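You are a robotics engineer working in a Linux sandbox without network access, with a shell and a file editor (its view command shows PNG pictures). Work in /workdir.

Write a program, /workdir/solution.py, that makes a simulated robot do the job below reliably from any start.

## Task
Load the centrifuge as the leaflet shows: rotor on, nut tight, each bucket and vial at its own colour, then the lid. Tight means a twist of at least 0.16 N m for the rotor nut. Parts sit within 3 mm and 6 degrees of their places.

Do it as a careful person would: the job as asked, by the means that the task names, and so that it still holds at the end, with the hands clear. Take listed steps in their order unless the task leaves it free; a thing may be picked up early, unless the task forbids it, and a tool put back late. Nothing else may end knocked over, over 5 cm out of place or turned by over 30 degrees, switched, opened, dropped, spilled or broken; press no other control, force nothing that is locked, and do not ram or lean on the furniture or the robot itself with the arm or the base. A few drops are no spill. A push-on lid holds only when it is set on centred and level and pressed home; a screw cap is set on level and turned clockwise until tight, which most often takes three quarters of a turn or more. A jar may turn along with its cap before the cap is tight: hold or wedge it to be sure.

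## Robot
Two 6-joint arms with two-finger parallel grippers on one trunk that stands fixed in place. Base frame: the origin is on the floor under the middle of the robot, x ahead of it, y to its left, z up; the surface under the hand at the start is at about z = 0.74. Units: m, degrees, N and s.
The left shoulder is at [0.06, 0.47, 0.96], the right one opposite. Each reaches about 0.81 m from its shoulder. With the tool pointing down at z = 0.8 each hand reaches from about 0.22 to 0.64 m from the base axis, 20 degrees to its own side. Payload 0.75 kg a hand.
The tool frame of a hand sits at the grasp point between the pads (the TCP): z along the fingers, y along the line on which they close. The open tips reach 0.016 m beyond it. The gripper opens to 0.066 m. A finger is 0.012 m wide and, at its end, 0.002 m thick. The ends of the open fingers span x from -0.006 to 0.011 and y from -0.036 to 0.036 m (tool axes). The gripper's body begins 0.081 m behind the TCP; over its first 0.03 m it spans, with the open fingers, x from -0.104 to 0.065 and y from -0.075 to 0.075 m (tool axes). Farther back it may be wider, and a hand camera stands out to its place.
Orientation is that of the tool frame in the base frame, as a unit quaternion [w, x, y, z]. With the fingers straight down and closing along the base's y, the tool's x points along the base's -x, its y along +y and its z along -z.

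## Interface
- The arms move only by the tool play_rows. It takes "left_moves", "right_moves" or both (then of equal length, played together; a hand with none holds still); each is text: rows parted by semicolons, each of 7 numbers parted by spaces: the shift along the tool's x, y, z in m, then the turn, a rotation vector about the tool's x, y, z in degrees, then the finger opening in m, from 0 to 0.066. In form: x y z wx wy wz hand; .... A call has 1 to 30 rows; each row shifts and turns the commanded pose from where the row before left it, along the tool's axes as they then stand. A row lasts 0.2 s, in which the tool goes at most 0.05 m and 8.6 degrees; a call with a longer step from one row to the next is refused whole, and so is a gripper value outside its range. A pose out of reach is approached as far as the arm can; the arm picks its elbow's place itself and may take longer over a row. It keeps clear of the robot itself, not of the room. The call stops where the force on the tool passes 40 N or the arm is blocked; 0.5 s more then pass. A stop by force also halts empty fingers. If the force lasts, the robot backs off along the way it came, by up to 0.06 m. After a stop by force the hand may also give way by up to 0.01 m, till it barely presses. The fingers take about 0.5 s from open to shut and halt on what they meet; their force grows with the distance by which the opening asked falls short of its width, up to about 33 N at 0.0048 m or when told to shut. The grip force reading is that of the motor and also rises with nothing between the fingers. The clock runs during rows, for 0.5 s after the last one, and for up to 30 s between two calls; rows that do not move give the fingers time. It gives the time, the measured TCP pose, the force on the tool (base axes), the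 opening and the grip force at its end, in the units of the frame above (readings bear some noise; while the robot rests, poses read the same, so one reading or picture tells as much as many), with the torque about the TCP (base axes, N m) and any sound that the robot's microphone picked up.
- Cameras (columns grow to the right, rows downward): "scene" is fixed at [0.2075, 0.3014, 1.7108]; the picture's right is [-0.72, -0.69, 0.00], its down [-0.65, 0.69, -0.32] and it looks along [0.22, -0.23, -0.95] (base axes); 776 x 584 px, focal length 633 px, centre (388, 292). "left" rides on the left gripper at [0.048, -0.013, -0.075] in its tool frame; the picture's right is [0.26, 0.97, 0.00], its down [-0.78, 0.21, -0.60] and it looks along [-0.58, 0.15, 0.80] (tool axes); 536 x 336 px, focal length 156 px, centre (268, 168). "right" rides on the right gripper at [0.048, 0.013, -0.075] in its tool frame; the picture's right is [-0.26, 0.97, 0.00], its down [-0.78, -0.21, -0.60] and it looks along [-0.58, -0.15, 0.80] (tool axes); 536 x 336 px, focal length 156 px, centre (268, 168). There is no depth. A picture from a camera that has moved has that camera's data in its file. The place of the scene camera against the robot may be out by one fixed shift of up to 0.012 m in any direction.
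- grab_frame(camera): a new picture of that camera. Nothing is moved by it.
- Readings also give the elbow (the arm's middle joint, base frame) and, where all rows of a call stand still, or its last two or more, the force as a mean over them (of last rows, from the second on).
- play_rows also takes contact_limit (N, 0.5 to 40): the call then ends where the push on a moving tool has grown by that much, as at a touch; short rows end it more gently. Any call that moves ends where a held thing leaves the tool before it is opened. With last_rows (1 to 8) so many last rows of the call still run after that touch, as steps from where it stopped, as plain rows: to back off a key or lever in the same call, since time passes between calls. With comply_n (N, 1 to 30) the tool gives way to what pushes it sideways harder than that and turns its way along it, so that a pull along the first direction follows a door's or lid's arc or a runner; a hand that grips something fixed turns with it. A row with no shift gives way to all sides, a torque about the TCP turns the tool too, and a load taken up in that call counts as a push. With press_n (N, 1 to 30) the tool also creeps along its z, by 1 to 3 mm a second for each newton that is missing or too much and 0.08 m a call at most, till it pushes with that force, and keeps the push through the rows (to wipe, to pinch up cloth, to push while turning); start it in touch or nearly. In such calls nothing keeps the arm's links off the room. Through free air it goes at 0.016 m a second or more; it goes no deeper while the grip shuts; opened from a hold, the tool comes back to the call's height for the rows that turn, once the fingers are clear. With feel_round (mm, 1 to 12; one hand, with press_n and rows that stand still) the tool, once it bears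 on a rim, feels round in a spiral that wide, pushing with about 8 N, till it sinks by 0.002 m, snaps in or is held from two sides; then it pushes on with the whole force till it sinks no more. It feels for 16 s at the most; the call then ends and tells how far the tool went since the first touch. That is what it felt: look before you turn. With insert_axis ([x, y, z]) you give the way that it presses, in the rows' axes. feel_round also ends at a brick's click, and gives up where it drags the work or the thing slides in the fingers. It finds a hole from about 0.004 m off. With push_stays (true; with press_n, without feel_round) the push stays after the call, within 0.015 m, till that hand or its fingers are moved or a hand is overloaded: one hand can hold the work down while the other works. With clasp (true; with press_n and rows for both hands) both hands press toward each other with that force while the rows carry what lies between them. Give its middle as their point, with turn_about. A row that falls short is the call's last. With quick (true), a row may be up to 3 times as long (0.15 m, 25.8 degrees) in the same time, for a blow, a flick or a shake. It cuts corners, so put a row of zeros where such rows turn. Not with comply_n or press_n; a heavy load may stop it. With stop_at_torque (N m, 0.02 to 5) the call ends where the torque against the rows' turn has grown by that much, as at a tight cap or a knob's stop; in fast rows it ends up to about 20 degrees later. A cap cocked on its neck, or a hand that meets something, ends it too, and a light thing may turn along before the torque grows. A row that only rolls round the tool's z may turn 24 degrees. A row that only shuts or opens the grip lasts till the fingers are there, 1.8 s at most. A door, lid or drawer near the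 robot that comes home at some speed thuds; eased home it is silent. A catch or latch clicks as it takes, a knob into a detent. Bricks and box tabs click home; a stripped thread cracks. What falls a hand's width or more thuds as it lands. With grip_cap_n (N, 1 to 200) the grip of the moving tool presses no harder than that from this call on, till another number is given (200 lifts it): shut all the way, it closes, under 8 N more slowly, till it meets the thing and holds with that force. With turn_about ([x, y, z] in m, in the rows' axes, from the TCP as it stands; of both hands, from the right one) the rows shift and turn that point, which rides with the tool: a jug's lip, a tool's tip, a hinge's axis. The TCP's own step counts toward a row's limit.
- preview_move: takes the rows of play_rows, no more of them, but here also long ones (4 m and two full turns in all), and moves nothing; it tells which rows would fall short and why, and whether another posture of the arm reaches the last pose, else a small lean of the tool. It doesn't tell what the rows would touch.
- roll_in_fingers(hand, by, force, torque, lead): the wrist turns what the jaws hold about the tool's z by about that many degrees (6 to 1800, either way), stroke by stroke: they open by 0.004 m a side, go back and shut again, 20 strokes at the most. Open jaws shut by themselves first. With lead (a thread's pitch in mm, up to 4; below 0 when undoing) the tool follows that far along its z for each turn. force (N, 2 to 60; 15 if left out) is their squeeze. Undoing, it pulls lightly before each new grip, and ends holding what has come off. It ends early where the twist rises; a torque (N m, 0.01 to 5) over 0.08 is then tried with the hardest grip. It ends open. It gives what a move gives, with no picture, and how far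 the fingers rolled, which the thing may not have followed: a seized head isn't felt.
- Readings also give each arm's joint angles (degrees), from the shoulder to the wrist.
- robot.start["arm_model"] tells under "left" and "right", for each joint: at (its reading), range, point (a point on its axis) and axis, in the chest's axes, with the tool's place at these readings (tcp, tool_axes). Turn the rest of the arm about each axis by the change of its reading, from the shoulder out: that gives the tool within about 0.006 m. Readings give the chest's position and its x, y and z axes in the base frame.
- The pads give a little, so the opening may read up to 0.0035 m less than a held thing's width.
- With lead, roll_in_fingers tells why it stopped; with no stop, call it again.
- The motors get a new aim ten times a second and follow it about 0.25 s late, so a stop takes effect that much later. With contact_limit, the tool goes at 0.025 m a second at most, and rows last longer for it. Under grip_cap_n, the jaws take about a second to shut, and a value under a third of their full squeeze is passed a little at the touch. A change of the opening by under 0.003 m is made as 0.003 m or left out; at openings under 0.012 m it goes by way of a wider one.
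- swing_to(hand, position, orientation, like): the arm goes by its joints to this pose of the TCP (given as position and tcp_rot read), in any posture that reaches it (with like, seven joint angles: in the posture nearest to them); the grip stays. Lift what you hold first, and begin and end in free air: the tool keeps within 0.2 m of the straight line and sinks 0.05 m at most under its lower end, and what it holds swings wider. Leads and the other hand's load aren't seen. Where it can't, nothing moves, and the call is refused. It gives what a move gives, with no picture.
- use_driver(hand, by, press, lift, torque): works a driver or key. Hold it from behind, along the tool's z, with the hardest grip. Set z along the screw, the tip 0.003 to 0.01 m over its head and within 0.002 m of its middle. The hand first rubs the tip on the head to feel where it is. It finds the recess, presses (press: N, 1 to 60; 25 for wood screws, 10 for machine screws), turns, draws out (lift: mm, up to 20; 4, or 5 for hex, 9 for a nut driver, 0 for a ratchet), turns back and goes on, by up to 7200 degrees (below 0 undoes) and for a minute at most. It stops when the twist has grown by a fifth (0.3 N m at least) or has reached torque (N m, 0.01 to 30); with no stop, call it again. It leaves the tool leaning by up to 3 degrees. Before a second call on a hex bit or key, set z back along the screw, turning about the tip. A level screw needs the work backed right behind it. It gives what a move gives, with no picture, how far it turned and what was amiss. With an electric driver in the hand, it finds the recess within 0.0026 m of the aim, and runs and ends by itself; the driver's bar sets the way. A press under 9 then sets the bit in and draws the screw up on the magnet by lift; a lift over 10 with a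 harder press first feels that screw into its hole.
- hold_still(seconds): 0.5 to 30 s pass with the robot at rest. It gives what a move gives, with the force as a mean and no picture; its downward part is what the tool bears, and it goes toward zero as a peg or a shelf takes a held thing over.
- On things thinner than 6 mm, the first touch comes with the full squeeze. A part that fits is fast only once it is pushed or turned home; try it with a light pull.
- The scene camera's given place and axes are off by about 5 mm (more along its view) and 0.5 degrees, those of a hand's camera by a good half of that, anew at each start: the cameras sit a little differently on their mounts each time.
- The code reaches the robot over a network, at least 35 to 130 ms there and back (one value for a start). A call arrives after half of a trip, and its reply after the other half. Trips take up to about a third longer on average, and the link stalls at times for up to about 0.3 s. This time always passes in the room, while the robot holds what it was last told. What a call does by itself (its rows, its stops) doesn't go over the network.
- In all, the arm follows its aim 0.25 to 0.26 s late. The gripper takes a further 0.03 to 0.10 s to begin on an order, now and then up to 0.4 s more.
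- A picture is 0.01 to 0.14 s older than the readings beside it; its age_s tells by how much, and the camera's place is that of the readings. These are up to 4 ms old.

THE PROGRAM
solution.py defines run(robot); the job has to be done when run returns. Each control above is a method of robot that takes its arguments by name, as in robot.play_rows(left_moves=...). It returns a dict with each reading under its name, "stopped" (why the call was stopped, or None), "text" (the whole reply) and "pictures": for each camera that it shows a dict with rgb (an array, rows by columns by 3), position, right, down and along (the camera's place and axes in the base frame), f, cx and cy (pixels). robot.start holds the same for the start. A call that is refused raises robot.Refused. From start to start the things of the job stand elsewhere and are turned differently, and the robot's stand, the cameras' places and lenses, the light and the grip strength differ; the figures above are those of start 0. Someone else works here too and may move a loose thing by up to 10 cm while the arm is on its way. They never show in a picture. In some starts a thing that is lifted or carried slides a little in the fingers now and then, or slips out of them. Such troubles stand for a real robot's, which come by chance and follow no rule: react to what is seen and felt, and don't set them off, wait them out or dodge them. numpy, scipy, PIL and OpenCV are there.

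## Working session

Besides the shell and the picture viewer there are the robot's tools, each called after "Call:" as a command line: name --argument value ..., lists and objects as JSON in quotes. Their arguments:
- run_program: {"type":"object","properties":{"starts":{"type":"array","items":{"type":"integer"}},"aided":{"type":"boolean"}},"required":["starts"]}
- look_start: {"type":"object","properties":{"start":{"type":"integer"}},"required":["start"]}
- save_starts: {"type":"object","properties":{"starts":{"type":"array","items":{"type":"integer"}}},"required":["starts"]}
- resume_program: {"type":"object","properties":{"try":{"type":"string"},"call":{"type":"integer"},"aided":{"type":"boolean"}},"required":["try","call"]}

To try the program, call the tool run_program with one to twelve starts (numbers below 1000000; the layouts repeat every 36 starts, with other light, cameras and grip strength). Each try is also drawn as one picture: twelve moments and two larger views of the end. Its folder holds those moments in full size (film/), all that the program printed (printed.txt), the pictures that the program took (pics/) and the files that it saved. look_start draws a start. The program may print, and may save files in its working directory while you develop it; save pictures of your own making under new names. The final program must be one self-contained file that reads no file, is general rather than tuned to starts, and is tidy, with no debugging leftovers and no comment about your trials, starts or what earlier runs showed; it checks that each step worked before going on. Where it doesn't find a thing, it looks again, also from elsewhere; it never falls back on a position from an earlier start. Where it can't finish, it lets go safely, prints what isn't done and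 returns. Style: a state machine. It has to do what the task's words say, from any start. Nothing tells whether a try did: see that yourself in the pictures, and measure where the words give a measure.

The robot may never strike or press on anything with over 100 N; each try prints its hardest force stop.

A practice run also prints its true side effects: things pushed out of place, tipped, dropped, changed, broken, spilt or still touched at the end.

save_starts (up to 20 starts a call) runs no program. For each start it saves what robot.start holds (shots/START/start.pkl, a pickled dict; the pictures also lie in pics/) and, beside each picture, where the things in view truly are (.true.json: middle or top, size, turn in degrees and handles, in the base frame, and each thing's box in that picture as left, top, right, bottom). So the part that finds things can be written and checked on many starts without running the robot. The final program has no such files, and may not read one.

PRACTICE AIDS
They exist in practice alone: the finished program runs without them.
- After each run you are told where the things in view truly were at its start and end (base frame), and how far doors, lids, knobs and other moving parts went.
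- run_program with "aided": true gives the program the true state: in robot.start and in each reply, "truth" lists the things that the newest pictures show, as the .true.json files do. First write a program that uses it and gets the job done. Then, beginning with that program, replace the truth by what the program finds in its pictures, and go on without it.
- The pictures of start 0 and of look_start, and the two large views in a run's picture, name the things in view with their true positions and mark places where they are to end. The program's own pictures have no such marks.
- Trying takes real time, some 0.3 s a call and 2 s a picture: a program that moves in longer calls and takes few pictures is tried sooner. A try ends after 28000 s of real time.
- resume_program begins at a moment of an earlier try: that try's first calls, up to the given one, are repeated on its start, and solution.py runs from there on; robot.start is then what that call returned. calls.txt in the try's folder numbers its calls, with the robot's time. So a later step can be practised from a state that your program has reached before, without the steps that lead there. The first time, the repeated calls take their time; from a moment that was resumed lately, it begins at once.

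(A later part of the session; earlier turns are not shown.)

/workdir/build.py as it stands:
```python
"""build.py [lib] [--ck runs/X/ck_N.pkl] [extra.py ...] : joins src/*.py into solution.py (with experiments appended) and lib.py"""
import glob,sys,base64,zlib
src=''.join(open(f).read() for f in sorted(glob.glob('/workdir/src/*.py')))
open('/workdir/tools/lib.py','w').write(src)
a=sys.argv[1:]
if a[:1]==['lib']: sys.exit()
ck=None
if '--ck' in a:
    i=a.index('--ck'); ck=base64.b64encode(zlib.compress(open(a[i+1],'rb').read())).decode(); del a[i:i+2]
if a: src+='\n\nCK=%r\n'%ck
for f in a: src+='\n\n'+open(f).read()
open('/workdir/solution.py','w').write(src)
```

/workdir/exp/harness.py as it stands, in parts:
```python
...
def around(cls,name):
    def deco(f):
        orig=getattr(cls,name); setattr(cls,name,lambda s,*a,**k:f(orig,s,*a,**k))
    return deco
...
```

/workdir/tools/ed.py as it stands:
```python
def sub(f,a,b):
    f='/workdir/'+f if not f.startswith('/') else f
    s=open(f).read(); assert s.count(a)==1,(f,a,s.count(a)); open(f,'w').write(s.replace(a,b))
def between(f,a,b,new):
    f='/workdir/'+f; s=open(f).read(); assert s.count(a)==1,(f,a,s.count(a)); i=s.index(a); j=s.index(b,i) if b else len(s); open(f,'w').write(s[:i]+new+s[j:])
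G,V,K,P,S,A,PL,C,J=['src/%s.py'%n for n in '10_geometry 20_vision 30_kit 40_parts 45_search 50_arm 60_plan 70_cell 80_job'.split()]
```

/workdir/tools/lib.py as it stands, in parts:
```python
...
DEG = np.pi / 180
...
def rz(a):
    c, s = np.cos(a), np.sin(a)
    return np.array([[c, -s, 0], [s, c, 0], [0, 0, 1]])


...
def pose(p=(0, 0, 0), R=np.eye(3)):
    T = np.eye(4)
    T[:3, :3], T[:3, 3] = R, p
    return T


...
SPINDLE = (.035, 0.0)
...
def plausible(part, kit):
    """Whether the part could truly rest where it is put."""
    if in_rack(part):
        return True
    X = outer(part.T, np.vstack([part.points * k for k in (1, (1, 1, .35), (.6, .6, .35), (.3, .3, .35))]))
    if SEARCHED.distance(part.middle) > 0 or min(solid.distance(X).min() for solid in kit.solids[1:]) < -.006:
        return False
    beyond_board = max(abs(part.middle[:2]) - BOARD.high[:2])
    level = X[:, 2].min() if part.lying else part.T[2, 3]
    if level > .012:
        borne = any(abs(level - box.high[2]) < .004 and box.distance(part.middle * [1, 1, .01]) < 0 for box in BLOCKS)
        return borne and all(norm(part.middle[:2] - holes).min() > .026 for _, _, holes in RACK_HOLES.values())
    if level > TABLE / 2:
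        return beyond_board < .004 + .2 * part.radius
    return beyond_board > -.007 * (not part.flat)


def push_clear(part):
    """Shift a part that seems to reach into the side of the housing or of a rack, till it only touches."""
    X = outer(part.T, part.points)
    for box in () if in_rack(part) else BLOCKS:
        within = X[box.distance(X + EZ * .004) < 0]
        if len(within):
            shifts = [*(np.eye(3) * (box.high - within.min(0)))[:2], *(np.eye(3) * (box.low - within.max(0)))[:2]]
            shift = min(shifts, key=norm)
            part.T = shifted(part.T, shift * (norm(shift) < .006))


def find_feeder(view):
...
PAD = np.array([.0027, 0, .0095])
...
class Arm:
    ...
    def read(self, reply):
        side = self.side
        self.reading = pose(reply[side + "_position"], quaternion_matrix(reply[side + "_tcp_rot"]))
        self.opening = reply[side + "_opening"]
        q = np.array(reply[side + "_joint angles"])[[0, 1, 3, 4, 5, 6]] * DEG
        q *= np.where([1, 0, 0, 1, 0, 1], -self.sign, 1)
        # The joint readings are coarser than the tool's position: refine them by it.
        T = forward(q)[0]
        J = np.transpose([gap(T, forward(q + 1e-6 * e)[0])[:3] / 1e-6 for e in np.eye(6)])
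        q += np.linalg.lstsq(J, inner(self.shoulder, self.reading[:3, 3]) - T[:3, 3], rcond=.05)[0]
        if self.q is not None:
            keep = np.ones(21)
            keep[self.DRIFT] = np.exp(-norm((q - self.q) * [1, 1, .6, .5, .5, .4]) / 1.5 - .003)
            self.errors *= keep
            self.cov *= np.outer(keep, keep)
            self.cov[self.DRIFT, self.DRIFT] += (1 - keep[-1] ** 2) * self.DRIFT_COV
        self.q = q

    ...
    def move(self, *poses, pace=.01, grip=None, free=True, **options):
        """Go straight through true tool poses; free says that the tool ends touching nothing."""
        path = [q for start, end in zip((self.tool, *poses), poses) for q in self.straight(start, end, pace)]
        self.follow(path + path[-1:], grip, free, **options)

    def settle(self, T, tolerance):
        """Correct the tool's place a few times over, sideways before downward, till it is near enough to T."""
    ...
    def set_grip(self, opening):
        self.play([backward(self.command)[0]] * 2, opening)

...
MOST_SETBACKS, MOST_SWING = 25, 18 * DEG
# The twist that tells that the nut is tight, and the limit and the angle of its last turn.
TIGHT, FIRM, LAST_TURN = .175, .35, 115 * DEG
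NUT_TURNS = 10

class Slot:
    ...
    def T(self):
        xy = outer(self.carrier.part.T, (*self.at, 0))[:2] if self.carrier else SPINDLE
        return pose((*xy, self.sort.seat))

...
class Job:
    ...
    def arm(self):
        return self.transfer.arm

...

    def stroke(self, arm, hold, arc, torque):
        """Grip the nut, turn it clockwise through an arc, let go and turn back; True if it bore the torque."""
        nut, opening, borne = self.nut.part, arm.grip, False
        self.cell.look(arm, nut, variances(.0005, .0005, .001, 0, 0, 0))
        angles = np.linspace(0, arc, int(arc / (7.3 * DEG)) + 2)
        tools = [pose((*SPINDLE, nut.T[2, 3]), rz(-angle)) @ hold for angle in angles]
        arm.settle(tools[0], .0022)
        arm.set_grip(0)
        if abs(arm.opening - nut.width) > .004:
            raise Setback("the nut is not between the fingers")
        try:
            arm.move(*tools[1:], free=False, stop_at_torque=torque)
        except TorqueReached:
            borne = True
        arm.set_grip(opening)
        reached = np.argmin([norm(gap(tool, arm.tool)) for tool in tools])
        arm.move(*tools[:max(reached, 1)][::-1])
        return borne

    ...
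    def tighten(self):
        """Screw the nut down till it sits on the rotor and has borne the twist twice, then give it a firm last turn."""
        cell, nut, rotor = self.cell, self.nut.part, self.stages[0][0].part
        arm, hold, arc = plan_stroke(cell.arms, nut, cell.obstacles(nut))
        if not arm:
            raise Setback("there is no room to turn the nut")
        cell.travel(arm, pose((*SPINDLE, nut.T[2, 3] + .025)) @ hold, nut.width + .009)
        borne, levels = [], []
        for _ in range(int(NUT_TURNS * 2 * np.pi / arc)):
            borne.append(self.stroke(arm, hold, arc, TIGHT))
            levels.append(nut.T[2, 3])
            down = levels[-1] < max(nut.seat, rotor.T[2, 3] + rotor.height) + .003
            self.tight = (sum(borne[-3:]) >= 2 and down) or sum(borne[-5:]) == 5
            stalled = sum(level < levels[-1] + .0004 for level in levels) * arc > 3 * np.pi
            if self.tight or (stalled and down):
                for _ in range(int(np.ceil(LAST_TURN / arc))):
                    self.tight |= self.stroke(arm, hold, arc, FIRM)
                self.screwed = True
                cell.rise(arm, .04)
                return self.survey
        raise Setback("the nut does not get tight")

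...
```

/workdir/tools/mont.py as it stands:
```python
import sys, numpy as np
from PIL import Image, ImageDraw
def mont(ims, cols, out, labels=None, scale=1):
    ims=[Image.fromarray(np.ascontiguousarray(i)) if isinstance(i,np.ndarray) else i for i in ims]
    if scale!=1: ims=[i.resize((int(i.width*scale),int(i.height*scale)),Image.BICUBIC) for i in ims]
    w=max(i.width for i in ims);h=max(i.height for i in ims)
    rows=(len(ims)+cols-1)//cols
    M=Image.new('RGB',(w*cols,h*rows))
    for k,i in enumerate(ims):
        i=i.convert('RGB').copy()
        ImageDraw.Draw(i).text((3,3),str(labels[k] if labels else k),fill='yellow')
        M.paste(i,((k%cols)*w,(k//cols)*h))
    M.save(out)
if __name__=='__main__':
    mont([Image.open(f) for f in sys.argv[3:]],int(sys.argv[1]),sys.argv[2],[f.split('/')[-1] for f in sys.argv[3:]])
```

View /workdir/runs/044_start779/film.png

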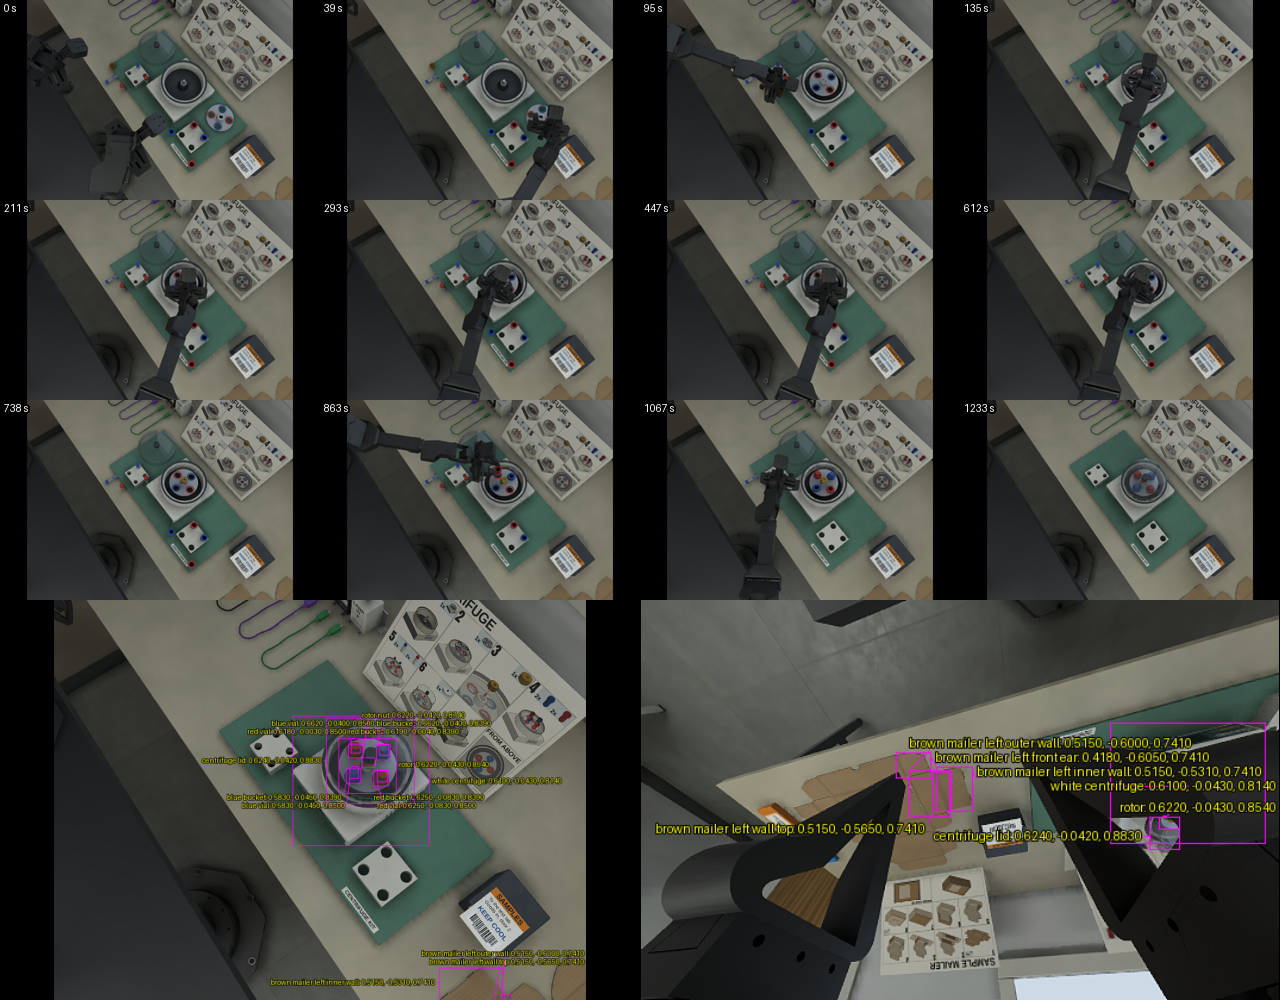

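```bash
cd /workdir/runs/044_start775/pics; python /workdir/tools/mont.py 3 /workdir/view/b.png 038_right.png 041_right.png 043_right.png 047_right.png 058_right.png 070_right.png 083_left.png 086_left.png 088_left.png; cd ../../044_start771/pics; ls | grep png | awk -F_ '($1>=335 && $1<=365)||($1>=515 && $1<=545)' | tr '\n' ' '; cd /workdir; cat src/70_cell.py
```

```text
335_right.png 338_right.png 340_right.png 342_right.png 345_right.png 348_left.png 350_left.png 357_scene.png 359_left.png 362_right.png 365_right.png 517_left.png 519_left.png 521_left.png 523_left.png 525_left.png 528_left.png 530_left.png 538_scene.png 541_right.png 544_left.png 

# ---------------------------------------------------------------- the work cell

# Where the hands wait, in the robot's frame, for the left side.
PARKING = ((.3, .46, 1.05), (.22, .66, 1.05))
# The gap that a travelling hand keeps from things, and the detail from which on a sighting is trusted.
BERTH, SURE = .028, 400
# The angles about the pads at which a held part is looked for when it is not as it was taken.
SWINGS = np.array([-75, -50, -25, 25, 50, 75]) * DEG

InHand = namedtuple("InHand", "hold hits samples")


def fit_in_hand(view, part, tool, hold, slide, swing):
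    """Fit a held part's pose in the tool's frame: it slides mostly downward, and swings about the pads."""
    part.T, closing = tool @ hold, tool[:3, 1]
    across = unit(np.cross(closing, EZ))
    shifts = (np.cross(closing, across) * slide, across * slide / 5, closing * .0003)
    axis = part.T[:3, 2]
    turns = (closing * swing * (abs(closing @ axis) < .7), np.cross(closing, axis) * (.3 * DEG + swing / 15),
             axis * swing * part.keyed)
    spread = np.array([*(np.r_[shift, 0, 0, 0] for shift in shifts),
                       *(np.r_[np.cross(turn, part.T[:3, 3] - outer(tool, PAD)), turn] for turn in turns)])
    fit = align(view, loose=part, loose_cov=spread.T @ spread)
    return InHand(inverse(tool) @ part.T, fit.hits[1], fit.samples[1])


class Cell:
    """The arms, the kit and the parts as they are known, with the moves and looks that all steps share."""

    def __init__(self, robot):
        self.robot, self.kit, self.parts = robot, Kit(), []
        self.arms = [Arm(robot, side) for side in ("left", "right")]
        self.base, self.feeder, self.active, self.levels = None, None, None, LOW_LEVELS
        self.held, self.in_hand, self.as_taken = None, None, None

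    def obstacles(self, but=None):
        return [self.kit, *surroundings(self.base, self.feeder), *(part for part in self.parts if part is not but)]

    def loose(self):
        return [part for part in self.parts if not part.placed and part is not self.held]

    # Looking

    def overview(self):
        """Find the kit and the parts with the scene camera; False if the kit is not to be seen."""
        view = View(self.robot.grab_frame(camera="scene")["pictures"]["scene"])
        base = find_kit(view, self.kit)
        if base is None:
            return False
        if self.base is None or norm(gap(inverse(base), inverse(self.base)) * [1, 1, 1, .3, .3, .3]) > .004:
            self.base, self.parts = base, [part for part in self.parts if part.placed]
            for arm in self.arms:
                arm.base = base
        self.take_stock(view)
        return True

    def look(self, arm, part=None, cov=None):
        """Take a picture with a hand, place it on the kit, and refine the pose of one part in it.

        Returns the view, and whether that part was seen.
        """
        if self.held:
            self.held.T = arm.tool @ self.in_hand
        view = arm.picture([self.kit, *self.parts])
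        landmarks = [self.kit] + [p for p in self.parts if p.placed and p.kind == "rotor" and p is not part]
        before = part and part.T
        for doubt in (0, 8):
            arm.cov[arm.DRIFT, arm.DRIFT] += doubt * arm.DRIFT_COV
            fit = locate(view, landmarks, arm.camera_uncertainty()[1], part, cov)
            if fit:
                break
        else:
            arm.doubt()
            raise Setback("the kit is not where it was")
        seen = fit.hits[1] >= max(8, .45 * fit.samples[1])
        arm.learn(view, fit)
        view.blockers[0].T = view.T @ inverse(arm.mount)
        if part and not seen:
            part.T = before
        return view, seen

    def take_stock(self, view, doubted=None):
        """Bring the list of loose parts up to date with a view; a doubted part has to be found anew."""
        self.feeder = self.feeder or find_feeder(view)
        matches = {part: recognise(view, part) for part in self.loose()}
        unsure = [part for part, match in matches.items() if match is None or match < .7 or part is doubted]
        found = Search(view, self.kit, [part for part in self.parts if part not in unsure], self.levels).find()
        for old, match in matches.items():
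            new = min(found, key=lambda part: norm(part.middle - old.middle), default=None)
            if old in unsure and new and norm(new.middle - old.middle) < .016:
                found.remove(new)
                kept = new if old is doubted or new.detail > .9 * old.detail else old
            elif match is None:
                continue
            elif match < .45:
                self.parts.remove(old)
                continue
            else:
                kept = old
            self.parts[self.parts.index(old)], kept.views = kept, [*old.views[-3:], view]
            if old is doubted and (kept.lying or isinstance(kept, Nut)):
                reconsider(kept, self.kit)
        for new in sorted(found, key=lambda part: -part.detail):
            lacking = sum(str(part) == str(new) for part in self.parts) < new.count
            clear = room(outer(new.T, new.points * (.5, .5, 1)), self.parts).min() > 0
            if clear and (lacking or new.detail > SURE) and not (self.feeder and self.feeder.distance(new.middle) < 0):
                self.parts.append(new)
                new.views = [view]
        for part in self.loose():
            push_clear(part)

    def take(self, arm, part):
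        self.held, part.placed, self.levels = part, False, LOW_LEVELS
        self.in_hand = self.as_taken = inverse(arm.tool) @ part.T

    def look_in_hand(self, arm, view):
        """Measure how the held part sits in the fingers, and notice if it has slid or swung."""
        part, tool = self.held, view.T @ inverse(arm.mount)
        near = fit_in_hand(view, part, tool, self.as_taken, .0004, .6 * DEG)
        far = fit_in_hand(view, part, tool, self.as_taken, .005, 10 * DEG)
        if max(near.hits, far.hits) < .45 * far.samples:
            swung = max((fit_in_hand(view, part, tool, turned(self.as_taken, PAD, ry(angle)), .003, 10 * DEG)
                         for angle in SWINGS), key=lambda fit: fit.hits - .4 * fit.samples)
            far = swung if swung.hits > max(.55 * swung.samples, 1.5 * far.hits, 40) else far
        moved = norm(outer(far.hold, part.points) - outer(self.as_taken, part.points)).max()
        clearly_better = far.hits > max(1.1 * near.hits + 2, .4 * far.samples)
        if clearly_better or (moved > .003 and far.hits > max(near.hits, .6 * far.samples)):
            self.as_taken = far.hold
            near = far
        self.in_hand = near.hold
        part.T = arm.tool @ self.in_hand

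    # Moving

    def clearance(self, arm, tools):
        """For each tool pose, how near the gripper or what it holds comes to anything else."""
        tools, bodies = np.array(tools), self.obstacles(self.held)
        gaps = gripper_room(tools, arm.opening if self.held else arm.grip, bodies)[0].min(1)
        if self.held:
            load = np.array([outer(T @ self.in_hand, self.held.points) for T in tools])
            gaps = np.minimum(gaps, room(load, bodies).min(1))
        return gaps

    def raised(self, arm, T, level):
        """T lifted to a level, then tipped and drawn in as far as the wrist's range and the arm's reach demand."""
        T = shifted(T, EZ * max(level - T[2, 3], 0))
        for _ in range(3):
            q = arm.joints_for(T)
            T = T @ pose(R=rot(rz(-q[5]) @ EY * min(JOINT_RANGE[4, 1] - q[4], 0)))
        wrist = T[:3, 3] - T[:3, 2] * HAND - arm.root(arm.errors)[:3, 3]
        excess = norm(wrist[:2]) - np.sqrt(.598 ** 2 - wrist[2] ** 2)
        return shifted(T, -unit(wrist * [1, 1, 0]) * max(excess, 0))

    def rise(self, arm, height):
        arm.move(self.raised(arm, arm.tool, arm.tool[2, 3] + height), pace=.008)

    def travel(self, arm, goal, grip=None):
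        """Go to a pose through free air, no higher than it takes to keep clear of things."""
        if self.active not in (None, arm):
            self.park()
        self.active = arm
        root, goal, best = arm.root(arm.errors), self.raised(arm, goal, -1), None
        for level in np.arange(.03, .31, .03):
            up, over = self.raised(arm, arm.tool, level), self.raised(arm, goal, level)
            across = np.linspace(*arm.postures(np.array([up, over]))[0], 25)
            spare = self.clearance(arm, [root @ forward(q)[0] for q in across]).min() - BERTH
            for low, high in ((arm.tool, up), (goal, over)):
                gaps = self.clearance(arm, [nudged(low, gap(low, high) * t) for t in np.linspace(0, 1, 9)])
                spare = min(spare, gaps.min() - min(gaps[0] - .002, BERTH))
            if best is None or spare > best[0] + .002:
                best = spare, up, over
            if spare >= 0:
                break
        arm.hop(*best[1:], goal, grip)

    def parking(self, arm, choice=0):
        return pose(np.multiply(PARKING[choice], (1, arm.sign, 1)), ry(np.pi))

    def park(self):
        """Take the working hand out of the way."""
        if self.active:
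            self.travel(self.active, self.base @ self.parking(self.active))
            self.active = None

    def look_at(self, X, distance, lean):
        """A view of a point from a distance, by the hand that gets there best at about a lean, or None."""
        best = (np.inf, None, None)
        for arm in self.arms:
            T = np.tile(np.eye(4), (len(LEANS), len(HEADINGS), 1, 1))
            T[..., :3, :3] = HOLDS[ON_HEAD]
            T[..., :3, 3] = X - HOLDS[ON_HEAD] @ (arm.mount[:3, 3] + arm.mount[:3, 2] * distance)
            costs = (strain(arm, T) + abs(LEANS[:, None] - lean) / (10 * DEG)).ravel()
            order = np.argsort(costs)[:60]
            T = T.reshape(-1, 4, 4)[order]
            costs = np.where(self.clearance(arm, T) > .03, costs[order], np.inf)
            if costs.min() < best[0]:
                best = costs.min(), arm, T[np.argmin(costs)]
        _, arm, T = best
        if arm:
            self.travel(arm, T, WIDEST)
            return self.look(arm)[0]
        return None
```

View /workdir/view/b.png

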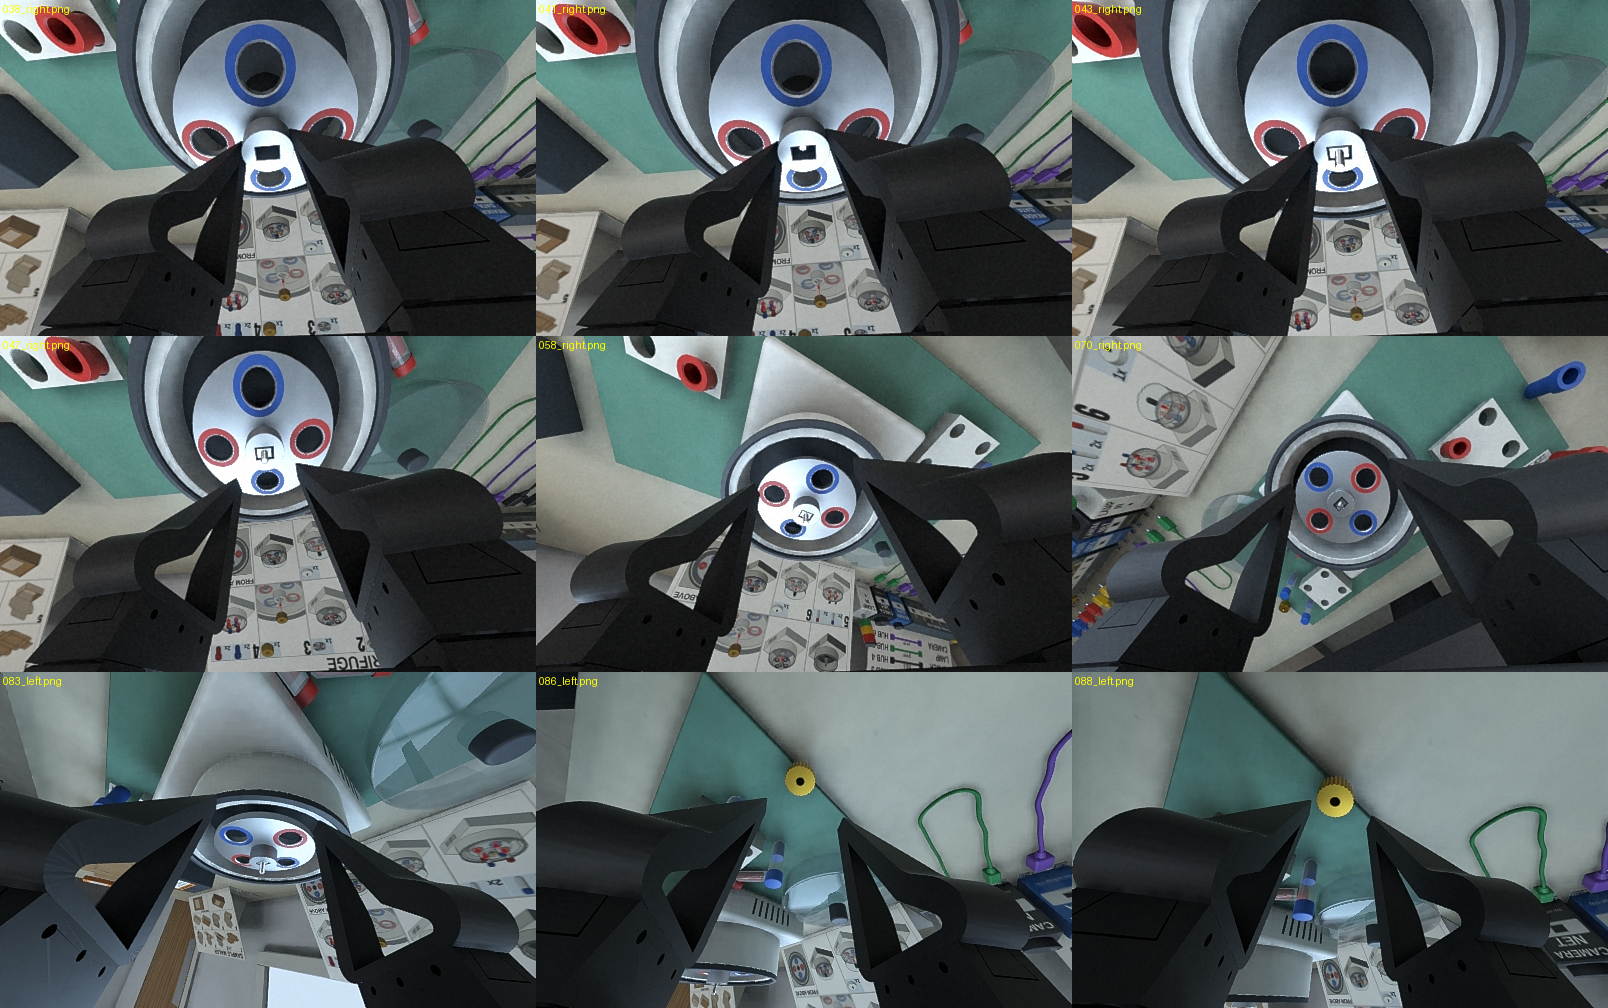

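```bash
cd /workdir && cat tools/dv.py; grep -n "^def locate" -A45 src/*.py | cut -d- -f3- ; grep -n "^def align" -A75 src/20_vision.py | cut -d- -f2-; cat runs/044_start775/pics/047_right.json
```

```text
import sys,pickle,json,time
sys.path.insert(0,'/workdir/tools')
from lib import *
import lib
from mont import mont
from geo import truth,start
np.set_printoptions(precision=2,suppress=True,linewidth=200)
def kit_true(s):
    b=[t for t in truth(s) if 'white centri' in t['name']][0]; R=rz((b['yaw']+90)*DEG)
    return pose(np.r_[b['centre'][:2],.75]-R@[.0225,0,0],R)
def overlay(v,bodies,k=1,box=None,gamma=.8,pts=None):
    im=cv2.resize((255*np.clip(v.rgb/255,0,1)**gamma).astype(np.uint8),None,fx=k,fy=k,interpolation=cv2.INTER_CUBIC)
    P=[v.project(v.edges_of(b)[:,:3]) for b in bodies]+([pts] if pts is not None else [])
    for i,U in enumerate(P):
        for u in (U+.5)*k-.5:
            if abs(u).max()<1e4: cv2.circle(im,(int(u[0]*16),int(u[1]*16)),8 if k<3 else 14,[(255,255,0),(0,255,255),(255,0,255)][min(i,2)],-1,cv2.LINE_AA,4)
    if box is not None:
        x0,y0,x1,y1=[int(b) for b in box]; out=np.zeros(((y1-y0)*k,(x1-x0)*k,3),np.uint8); c=im[max(0,y0*k):max(0,y1*k),max(0,x0*k):max(0,x1*k)]
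        out[max(0,-y0*k):max(0,-y0*k)+c.shape[0],max(0,-x0*k):max(0,-x0*k)+c.shape[1]]=c; im=out
    return im
KINDS={'rotor':Rotor,'nut':Nut,'bucket':Bucket,'vial':Vial,'lid':Lid}
def true_parts(things,K):
    out=[]
    for t in things:
        n=t['name'].split()
        if n[-1] in KINDS and 'size' in t:
            p=KINDS[n[-1]](None,n[0] if n[0] in COLOURS else None); p.info=t
            c=inner(K,np.array(t['centre'])); R=rz((t['yaw']+90)*DEG-heading(K)) if n[-1]=='rotor' else np.eye(3)
            p.T=pose(c-R[:,2]*p.height/2,R); out.append(p)
    return out
class Fake:
    class Refused(Exception): pass
    def __init__(s,st): s.start=st
def load(path):
    out=[]
    with open(path,'rb') as f:
        while True:
            try: out.append(pickle.load(f))
            except Exception: return out
def loadlog(run):
    L=load(f'/workdir/runs/{run}/log.pkl'); return {(e[3] if len(e)>3 else i):e for i,e in enumerate(L)}
def mk(d):
    n,col,T,op=d
    if n=='Kit': return Kit()
    if n=='Fingers': return Fingers(T,op)
    return getattr(lib,n)(T,col)
def getview(L,d):
    v=View(list(L[d['n']][2]['pictures'].values())[0]); v.T=d['T']; v.blockers=[mk(b) for b in d['blockers']]
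    bs=[]
    for b in d['bodies']:
        same=[x for x,y in zip(v.blockers,d['blockers']) if y[0]==b[0] and np.allclose(y[2],b[2])]
        bs.append(same[0] if same else mk(b))
    return v,bs
def show(run,ns,k=2,box=(140,20,400,230),cols=3,marks=True,out='view/a.png',gamma=.8):
    L=loadlog(run); V={d['n']:d for d in load(f'/workdir/runs/{run}/views.pkl')}; ims=[]
    for n in ns:
        if n in V: v,bs=getview(L,V[n])
        else: v,bs=View(list(L[n][2]['pictures'].values())[0]),[]
        ims.append(overlay(v,bs if marks else [],k,box,gamma))
    mont(ims,cols,'/workdir/'+out,ns)
def loadck(run,n):
    class U(pickle.Unpickler):
        def persistent_load(s,i): return None if i=='robot' else getattr(lib,i[4:])
    return U(open(f'/workdir/runs/{run}/ck_{n}.pkl','rb')).load()[1]
src/20_vision.py:264:def locate(view, landmarks, camera_cov, loose=None, loose_cov=None):
    """Align a view, from several random beginnings if it may be far out; None if it does not match."""
    moved = [view, *([loose] if loose else [])]
    first, best = [thing.T for thing in moved], (0, None, [thing.T for thing in moved])
    for seed in range(30 if np.trace(camera_cov[:3, :3]) > .008 ** 2 else 1):
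        fit = align(view, landmarks, camera_cov, loose, loose_cov, seed)
        share = fit.hits[0] / fit.samples[0] if fit.samples[0] >= 30 else .35
        if share >= (.35 if norm(fit.step[:3]) < .007 else .5) and share > best[0]:
            best = share, fit, [thing.T for thing in moved]
        for thing, T in zip(moved, first):
            thing.T = T
        if best[0] > .7:
            break
    for thing, T in zip(moved, best[2]):
        thing.T = T
    return best[1]
212:def align(view, fixed=(), camera_cov=None, loose=None, loose_cov=None, seed=0, witnesses=()):
    """Move the camera and one loose body, as their covariances allow, till the edges match.

    If the camera is fixed, the loose body may also be matched in other views, the witnesses.
    The result's step and cov hold six numbers for the camera, then six for the body;
    hits and samples count the edge samples of the fixed bodies, then of the loose one.
    """
    prior = np.zeros((12, 12))
    if camera_cov is not None:
        prior[:6, :6] = camera_cov
    if loose:
        prior[6:, 6:] = loose_cov
    # The unknowns are counted in standard deviations along the directions that are free.
    sizes, directions = np.linalg.eigh(prior)
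    modes = directions[:, sizes > 1e-12] * np.sqrt(sizes[sizes > 1e-12])
    sights = [(view, body) for body in fixed] + [(other, loose) for other in (view, *witnesses) if loose]
    first = [view.T, loose.T if loose else None]
    weight = cov = np.eye(modes.shape[1])
    step, random = np.zeros(len(cov)), np.random.default_rng(seed)
    hits = samples = (0, 0)
    for stage in ("search", "search", 3.0, 2.0, 1.5, 1.5):
        edges = Edges(sights)
        if len(edges.places) < 5:
            break
        mine = np.array([body is loose for body in edges.bodies])
        J = np.c_[-lever(edges.gain, edges.places - view.eye), np.zeros((len(mine), 6))]
        if loose:
            J[mine, 6:] = lever(edges.gain, edges.places - loose.T[:3, 3])[mine]
        J = J @ modes
        if stage == "search":
            spread = np.sqrt(np.percentile((J @ cov * J).sum(1), 75))
            if spread > 1.0:
                some = slice(None, None, len(J) // 350 + 1)
                offsets, rises = edges.rises(min(3 * spread + 2, 60))
                step = step + best_guess(J[some], offsets, rises[some], cov, random)
            cov = np.linalg.inv(weight + J.T @ J / len(J) / max(spread / 2, 1) ** 2)
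        else:
            error, trust = edges.nearest(stage)
            change = 0 * step
            for _ in range(6):
                w = trust / (1 + ((error - J @ change) / (stage / 3)) ** 2) ** 2 / .8 ** 2
                cov = np.linalg.inv(weight + J.T @ (J * w[:, None]))
                change = cov @ (J.T @ (w * error) - step)
            step = step + change
            good = (trust > .3) & (abs(error - J @ change) < .8)
            hits, samples = ((good & ~mine).sum(), (good & mine).sum()), ((~mine).sum(), mine.sum())
        view.T = nudged(first[0], modes[:6] @ step)
        if loose:
            loose.T = nudged(first[1], modes[6:] @ step)
    return Fit(modes @ step, modes @ cov @ modes.T, hits, samples)


def locate(view, landmarks, camera_cov, loose=None, loose_cov=None):
    """Align a view, from several random beginnings if it may be far out; None if it does not match."""
    moved = [view, *([loose] if loose else [])]
    first, best = [thing.T for thing in moved], (0, None, [thing.T for thing in moved])
    for seed in range(30 if np.trace(camera_cov[:3, :3]) > .008 ** 2 else 1):
        fit = align(view, landmarks, camera_cov, loose, loose_cov, seed)
        share = fit.hits[0] / fit.samples[0] if fit.samples[0] >= 30 else .35
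        if share >= (.35 if norm(fit.step[:3]) < .007 else .5) and share > best[0]:
            best = share, fit, [thing.T for thing in moved]
        for thing, T in zip(moved, first):
            thing.T = T
        if best[0] > .7:
            break
    for thing, T in zip(moved, best[2]):
        thing.T = T
    return best[1]
{"position": [0.4052, -0.0877, 0.981], "right": [0.0358, 0.9982, 0.0462], "down": [0.6932, -0.0581, 0.7183], "along": [0.7198, 0.0063, -0.6942], "f": 156.1, "cx": 268.0, "cy": 168.0, "age_s": 0.087}
```

```bash
cd /workdir/tools && cat > /tmp/e.py <<'EOF'
from ed import *
sub(A,'''        self.opening = reply[side + "_opening"]
''','''        self.opening = reply[side + "_opening"]
        # The torque about the upright through the pads, the joints' friction included.
        self.twist = reply[side + "_ft_torque"][2] - np.cross(self.reading[:3, :3] @ PAD, reply[side + "_ft_force"])[2]
''')
sub(J,'''# The twist that tells that the nut is tight, and the limit and the angle of its last turn.
TIGHT, FIRM, LAST_TURN = .175, .35, 115 * DEG
''','''# The twist that the nut must bear, the one at which a turn stops, and the limit and the angle of its last turn.
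LEAST_TWIST, TIGHT, FIRM, LAST_TURN = .16, .175, .35, 115 * DEG
''')
sub(J,'''    def stroke(self, arm, hold, arc, torque):
''','''    def turn_of(self, hold, arc):
        """The tool's poses along a clockwise turn of the nut."""
        angles = np.linspace(0, arc, int(arc / (7.3 * DEG)) + 2)
        return [pose((*SPINDLE, self.nut.part.T[2, 3]), rz(-angle)) @ hold for angle in angles]

    def stroke(self, arm, hold, arc, torque):
''')
sub(J,'''        angles = np.linspace(0, arc, int(arc / (7.3 * DEG)) + 2)
        tools = [pose((*SPINDLE, nut.T[2, 3]), rz(-angle)) @ hold for angle in angles]
        arm.settle''','''        tools = self.turn_of(hold, arc)
        arm.settle''')
sub(J,'''        return borne

''','''        return borne

    def measure_twist(self, arm, hold, arc):
        """The mean twist through a turn with the nut gripped, less that of the same turn with open fingers."""
        tools, opening, twists = self.turn_of(hold, arc), arm.grip, []
        for grip in (0, opening):
            arm.settle(tools[0], .0022)
            arm.set_grip(grip)
            for tool in tools[1:]:
                arm.move(tool, free=False)
                twists.append(arm.twist)
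            arm.set_grip(opening)
            arm.move(*tools[::-1])
        gripped, free = np.split(np.array(twists), 2)
        return np.mean(gripped - free)

''')
sub(J,'''                for _ in range(int(np.ceil(LAST_TURN / arc))):
                    self.tight |= self.stroke(arm, hold, arc, FIRM)
''','''                strokes = range(int(np.ceil(LAST_TURN / arc)))
                for _ in strokes:
                    self.tight |= self.stroke(arm, hold, arc, FIRM)
                if not self.tight:
                    # The joints' friction can keep the stop from acting while the fingers slide round a tight nut.
                    self.tight = np.mean([self.measure_twist(arm, hold, arc) for _ in strokes]) >= LEAST_TWIST
''')
EOF
PYTHONPATH=. python /tmp/e.py && cd .. && cat > exp/twist.py <<'EOF'
@around(Job,'stroke')
def _(o,j,arm,hold,arc,tq):
    b=o(j,arm,hold,arc,tq); j.nstroke=getattr(j,'nstroke',0)+1
    if j.nstroke==2: builtins.print('arc %.0f loose twist %.3f'%(arc/DEG,j.measure_twist(arm,hold,arc)))
    if tq>.2:
        builtins.print('firm',b,'tight',j.tight,'twist %.3f'%j.measure_twist(arm,hold,arc)); 
    return b
@around(Job,'tighten')
def _(o,j):
    o(j); j.setbacks.append('x'); return None
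EOF
python build.py exp/harness.py exp/twist.py
```

```text
(no output)
```

Call:
run_program --starts '[775,772]' --aided true

```text
start 775: the program ran to its end; ended at 470 s after 265 calls; force stops 0; side effects: none; picture: runs/048_start775/film.png
truly, at the start (base frame, m): white centrifuge middle [0.452, -0.092, 0.814], turned -86.0 degrees; rotor middle [0.531, -0.287, 0.762], turned -51.0 degrees; red bucket middle [0.41, -0.255, 0.773], turned 94.0 degrees; red vial middle [0.405, 0.05, 0.759], turned 138.0 degrees; red bucket middle [0.289, -0.378, 0.773], turned -79.0 degrees; red vial middle [0.373, 0.012, 0.758], turned -84.0 degrees; blue bucket middle [0.401, -0.391, 0.773], turned 154.0 degrees; blue vial middle [0.318, 0.133, 0.78], turned -81.0 degrees; blue bucket middle [0.306, -0.268, 0.773], turned 129.0 degrees; blue vial middle [0.386, 0.122, 0.78], turned -78.0 degrees; centrifuge lid middle [0.517, 0.116, 0.778], turned -175.0 degrees; rotor nut middle [0.34, 0.199, 0.758], turned -131.0 degrees; sample label middle [0.486, -0.485, 0.815], turned -90.0 degrees; green kit board middle [0.43, -0.093, 0.758], turned -86.0 degrees; label feeder middle [0.521, -0.485, 0.777], turned -90.0 degrees; green lead middle [0.539, 0.295, 0.743]
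truly, at the end (base frame, m): white centrifuge middle [0.452, -0.092, 0.814], turned -86.0 degrees; rotor middle [0.464, -0.091, 0.854], turned -86.0 degrees; red bucket middle [0.41, -0.255, 0.773], turned 94.0 degrees; red vial middle [0.405, 0.05, 0.759], turned 138.0 degrees; red bucket middle [0.289, -0.378, 0.773], turned -79.0 degrees; red vial middle [0.373, 0.012, 0.758], turned -84.0 degrees; blue vial middle [0.318, 0.133, 0.78], turned -81.0 degrees; blue bucket middle [0.306, -0.268, 0.773], turned 129.0 degrees; blue vial middle [0.386, 0.121, 0.78], turned -78.0 degrees; centrifuge lid middle [0.517, 0.116, 0.778], turned -175.0 degrees; rotor nut middle [0.464, -0.091, 0.874], turned -91.0 degrees; green kit board middle [0.43, -0.093, 0.758], turned -86.0 degrees; centrifuge leaflet middle [0.784, -0.016, 0.873], turned -82.0 degrees; black lead middle [0.539, 0.505, 0.743]; purple lead middle [0.54, 0.4, 0.743]; sample label middle [0.486, -0.485, 0.815], turned -90.0 degrees
truly, parts that move: brown mailer left inner wall turns from 90 (shut) to 0 (open) degrees: 0 at the start, 0 to 0 on the way, 0 at the end; brown mailer left wall top turns from 90 (shut) to 0 (open) degrees: 0 at the start, 0 to 0 on the way, 0 at the end
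arc 120 loose twist 0.044
firm False tight True twist 0.260
Not done, as x. Not in place: blue bucket, blue bucket, red bucket, red bucket, blue vial, blue vial, red vial, red vial, lid.

start 772: the program ran to its end; ended at 559 s after 347 calls; force stops 0; side effects: none; picture: runs/048_start772/film.png
truly, at the start (base frame, m): white centrifuge middle [0.523, 0.109, 0.814], turned -85.0 degrees; rotor middle [0.629, -0.109, 0.762], turned 120.0 degrees; red bucket middle [0.485, -0.055, 0.773], turned 95.0 degrees; red vial middle [0.426, 0.249, 0.78], turned 95.0 degrees; red bucket middle [0.41, -0.196, 0.773], turned 154.0 degrees; red vial middle [0.349, 0.227, 0.78], turned 53.0 degrees; blue bucket middle [0.491, -0.15, 0.773], turned 70.0 degrees; blue vial middle [0.339, 0.284, 0.78], turned 1.0 degrees; blue bucket middle [0.361, -0.053, 0.773], turned 47.0 degrees; blue vial middle [0.422, 0.301, 0.78], turned 95.0 degrees; centrifuge lid middle [0.585, 0.344, 0.778], turned -164.0 degrees; rotor nut middle [0.367, 0.394, 0.758], turned 149.0 degrees; green kit board middle [0.501, 0.107, 0.758], turned -85.0 degrees; sample label middle [0.586, -0.285, 0.815], turned -90.0 degrees
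truly, at the end (base frame, m): white centrifuge middle [0.523, 0.109, 0.814], turned -85.0 degrees; rotor middle [0.536, 0.11, 0.854], turned 95.0 degrees; red bucket middle [0.485, -0.055, 0.773], turned 95.0 degrees; red vial middle [0.426, 0.249, 0.78], turned 95.0 degrees; red bucket middle [0.41, -0.196, 0.773], turned 154.0 degrees; blue bucket middle [0.491, -0.15, 0.773], turned 70.0 degrees; blue bucket middle [0.361, -0.053, 0.773], turned 47.0 degrees; blue vial middle [0.422, 0.301, 0.78], turned 95.0 degrees; centrifuge lid middle [0.585, 0.344, 0.778], turned -164.0 degrees; rotor nut middle [0.536, 0.11, 0.874], turned 140.0 degrees; green kit board middle [0.501, 0.107, 0.758], turned -85.0 degrees; brown mailer left front ear middle [0.368, -0.455, 0.741], turned to -0.0 degrees (shut 90.0, open 0.0); brown mailer front wall middle [0.367, -0.59, 0.741], turned to 0.0 degrees (shut 90.0, open 0.0); brown mailer left outer wall middle [0.465, -0.45, 0.741], turned to 0.0 degrees (shut 90.0, open 0.0); brown mailer left wall top middle [0.465, -0.415, 0.741], turned to 0.0 degrees (shut 90.0, open 0.0); brown mailer left inner wall middle [0.465, -0.381, 0.741], turned to 0.0 degrees (shut 90.0, open 0.0)
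truly, parts that move: brown mailer left front ear turns from 90 (shut) to 0 (open) degrees: -0 at the start, -0 to -0 on the way, -0 at the end; brown mailer front wall turns from 90 (shut) to 0 (open) degrees: 0 at the start, 0 to 0 on the way, 0 at the end; brown mailer left outer wall turns from 90 (shut) to 0 (open) degrees: 0 at the start, 0 to 0 on the way, 0 at the end; brown mailer left wall top turns from 90 (shut) to 0 (open) degrees: 0 at the start, 0 to 0 on the way, 0 at the end; brown mailer left inner wall turns from 90 (shut) to 0 (open) degrees: 0 at the start, 0 to 0 on the way, 0 at the end; brown mailer left back ear turns from 90 (shut) to 0 (open) degrees: 0 at the start, 0 to 0 on the way, 0 at the end
arc 100 loose twist 0.035
firm False tight True twist 0.222
firm False tight True twist 0.213
Not done, as x. Not in place: blue bucket, blue bucket, red bucket, red bucket, blue vial, blue vial, red vial, red vial, lid.
```

```bash
cd /workdir && python build.py && cp solution.py solution_049.py; grep -E "look|SETBACK|==" runs/048_start775/trace.txt | head -60 | cut -c1-260
```

```text
  0 == survey t0 
  5 == search t4 
  7   look 134/134 d[ 8.5 -4.7 -0.3]3.1
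  9   look 194/195 d[-0.5 -0.9  1.2]0.5
 12   look 77/94 d[ 7.7 -8.7  2.8]1.6
 14   look 142/154 d[ 1.5 -1.1 -1.7]0.6
 14 == choose t34 
 14 == approach t34 rotor[  89. -200.   12.] t0 d610
 16   look 60/60 d[ 0.5  0.6 -0.1]0.1
 16 == grasp t39 
 18   look 56/59 d[ 0.1 -0.1 -0.1]0.1 rotor 468/505 [-0.  -0.2  0. ]0.1 z0.0
 20   look 52/53 d[ 0.2 -0.2  0.1]0.1 rotor 435/457 [-0.1 -0.2  0. ]0.1 z0.0
 22   look 45/49 d[ 0.3 -0.1 -0.1]0.1 rotor 417/451 [0.3 0.2 0. ]0.0 z0.0
 24   look 37/37 d[-0.3  0.2  0. ]0.1
 24 == insert t46 
 26   look 252/288 d[-0.6  0.2  0.5]0.4
 28   look 214/282 d[0. 0. 0.]0.1
 31   look 224/301 d[ 0.4 -0.1 -0.1]0.0
 33   look 186/271 d[-0.2  0.2  0. ]0.1
 35   look 150/223 d[ 0.1 -0.  -0.1]0.0
 35 == release t60 
 37 == check t63 rotor[ 35.   0. 105.] t0 d981
 38   look 265/345 d[-0.1 -0.  -0.1]0.0 rotor 487/548 [ 0.  -0.   0.1]0.2 z93.1
 38 == choose t63 
 38 == approach t63 rotor nut[-69. 297.   7.] t1 d628
 41   look 55/56 d[ 0.1  0.4 -0.1]0.1
 41 == grasp t79 
 43   look 36/36 d[ 0.   0.3 -0.1]0.1 rotor nut 88/91 [-0.1  0.1  0. ]0.2 z-0.8
 45   look 27/29 d[ 0. -0. -0.]0.0 rotor nut 90/95 [-0.1  0.1  0.1]0.3 z-0.7
 47   look 32/35 d[-0.1 -0.1 -0. ]0.0 rotor nut 88/88 [ 0.7  0.6 -0.1]0.7 z-0.8
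 49   look 50/51 d[ 0.1 -0.  -0.1]0.0
 49 == set_down t93 
 51   look 183/193 d[ 1.  -0.7  0.3]0.1
 53   look 147/157 d[ 0.   0.  -0.4]0.1
 55   look 120/139 d[-0.4  0.2  0. ]0.0
 55 == release t101 
 57 == check t104 rotor nut[-125.   92.    8.] t0 d1082
 58   look 213/217 d[ 0.3 -0.2 -0. ]0.1 rotor nut 83/86 [ 0.1 -0.4  0. ]0.0 z0.0
 58 == choose t104 
 58 == approach t104 rotor nut[-125.   92.    8.] t0 d1082
 61   look 151/171 d[ 0.4 -0.3  0. ]0.2
 61 == grasp t116 
 63   look 101/107 d[ 0.1 -0.  -0.2]0.1 rotor nut 87/90 [-0.   0.1  0. ]0.0 z0.0
 65   look 63/63 d[-0.1  0.  -0.1]0.1 rotor nut 91/95 [-0. -0.  0.]0.0 z0.0
 69   look 64/64 d[ 0.1  0.1 -0.2]0.1 rotor nut 85/89 [ 0.3 -1.4  0. ]0.0 z0.0
 71   look 191/203 d[ 0.  -0.1  0.4]0.1
 71 == insert t127 
 73   look 751/823 d[ 0.5 -0.1 -0. ]0.1
 75   look 689/788 d[-0.  -0.1 -0. ]0.0
 78   look 644/753 d[ 0.   0.1 -0.2]0.0
 80   look 618/709 d[-0.  -0.1  0.1]0.1
 82   look 609/711 d[-0.1 -0.   0.1]0.1
 82 == release t139 
 84 == check t143 rotor nut[ 36.   0. 130.] t0 d1065
 85   look 793/867 d[-0.1  0.1 -0.2]0.1 rotor nut 84/84 [ 0.  -0.1  0.3]0.2 z122.3
 85 == choose t143 
 85 == tighten t143 
 87   look 644/754 d[ 0.9 -0.2  0.4]0.1 rotor nut 66/89 [-0.6  0.1  0.1]0.0 z122.4
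 93   look 597/704 d[ 0.6 -0.  -0. ]0.1 rotor nut 70/95 [-0.1  0.  -0.2]0.0 z122.2
138   look 612/713 d[ 0.8 -0.2 -0.1]0.1 rotor nut 64/95 [-0.1 -0.1 -0.6]0.0 z121.7
```

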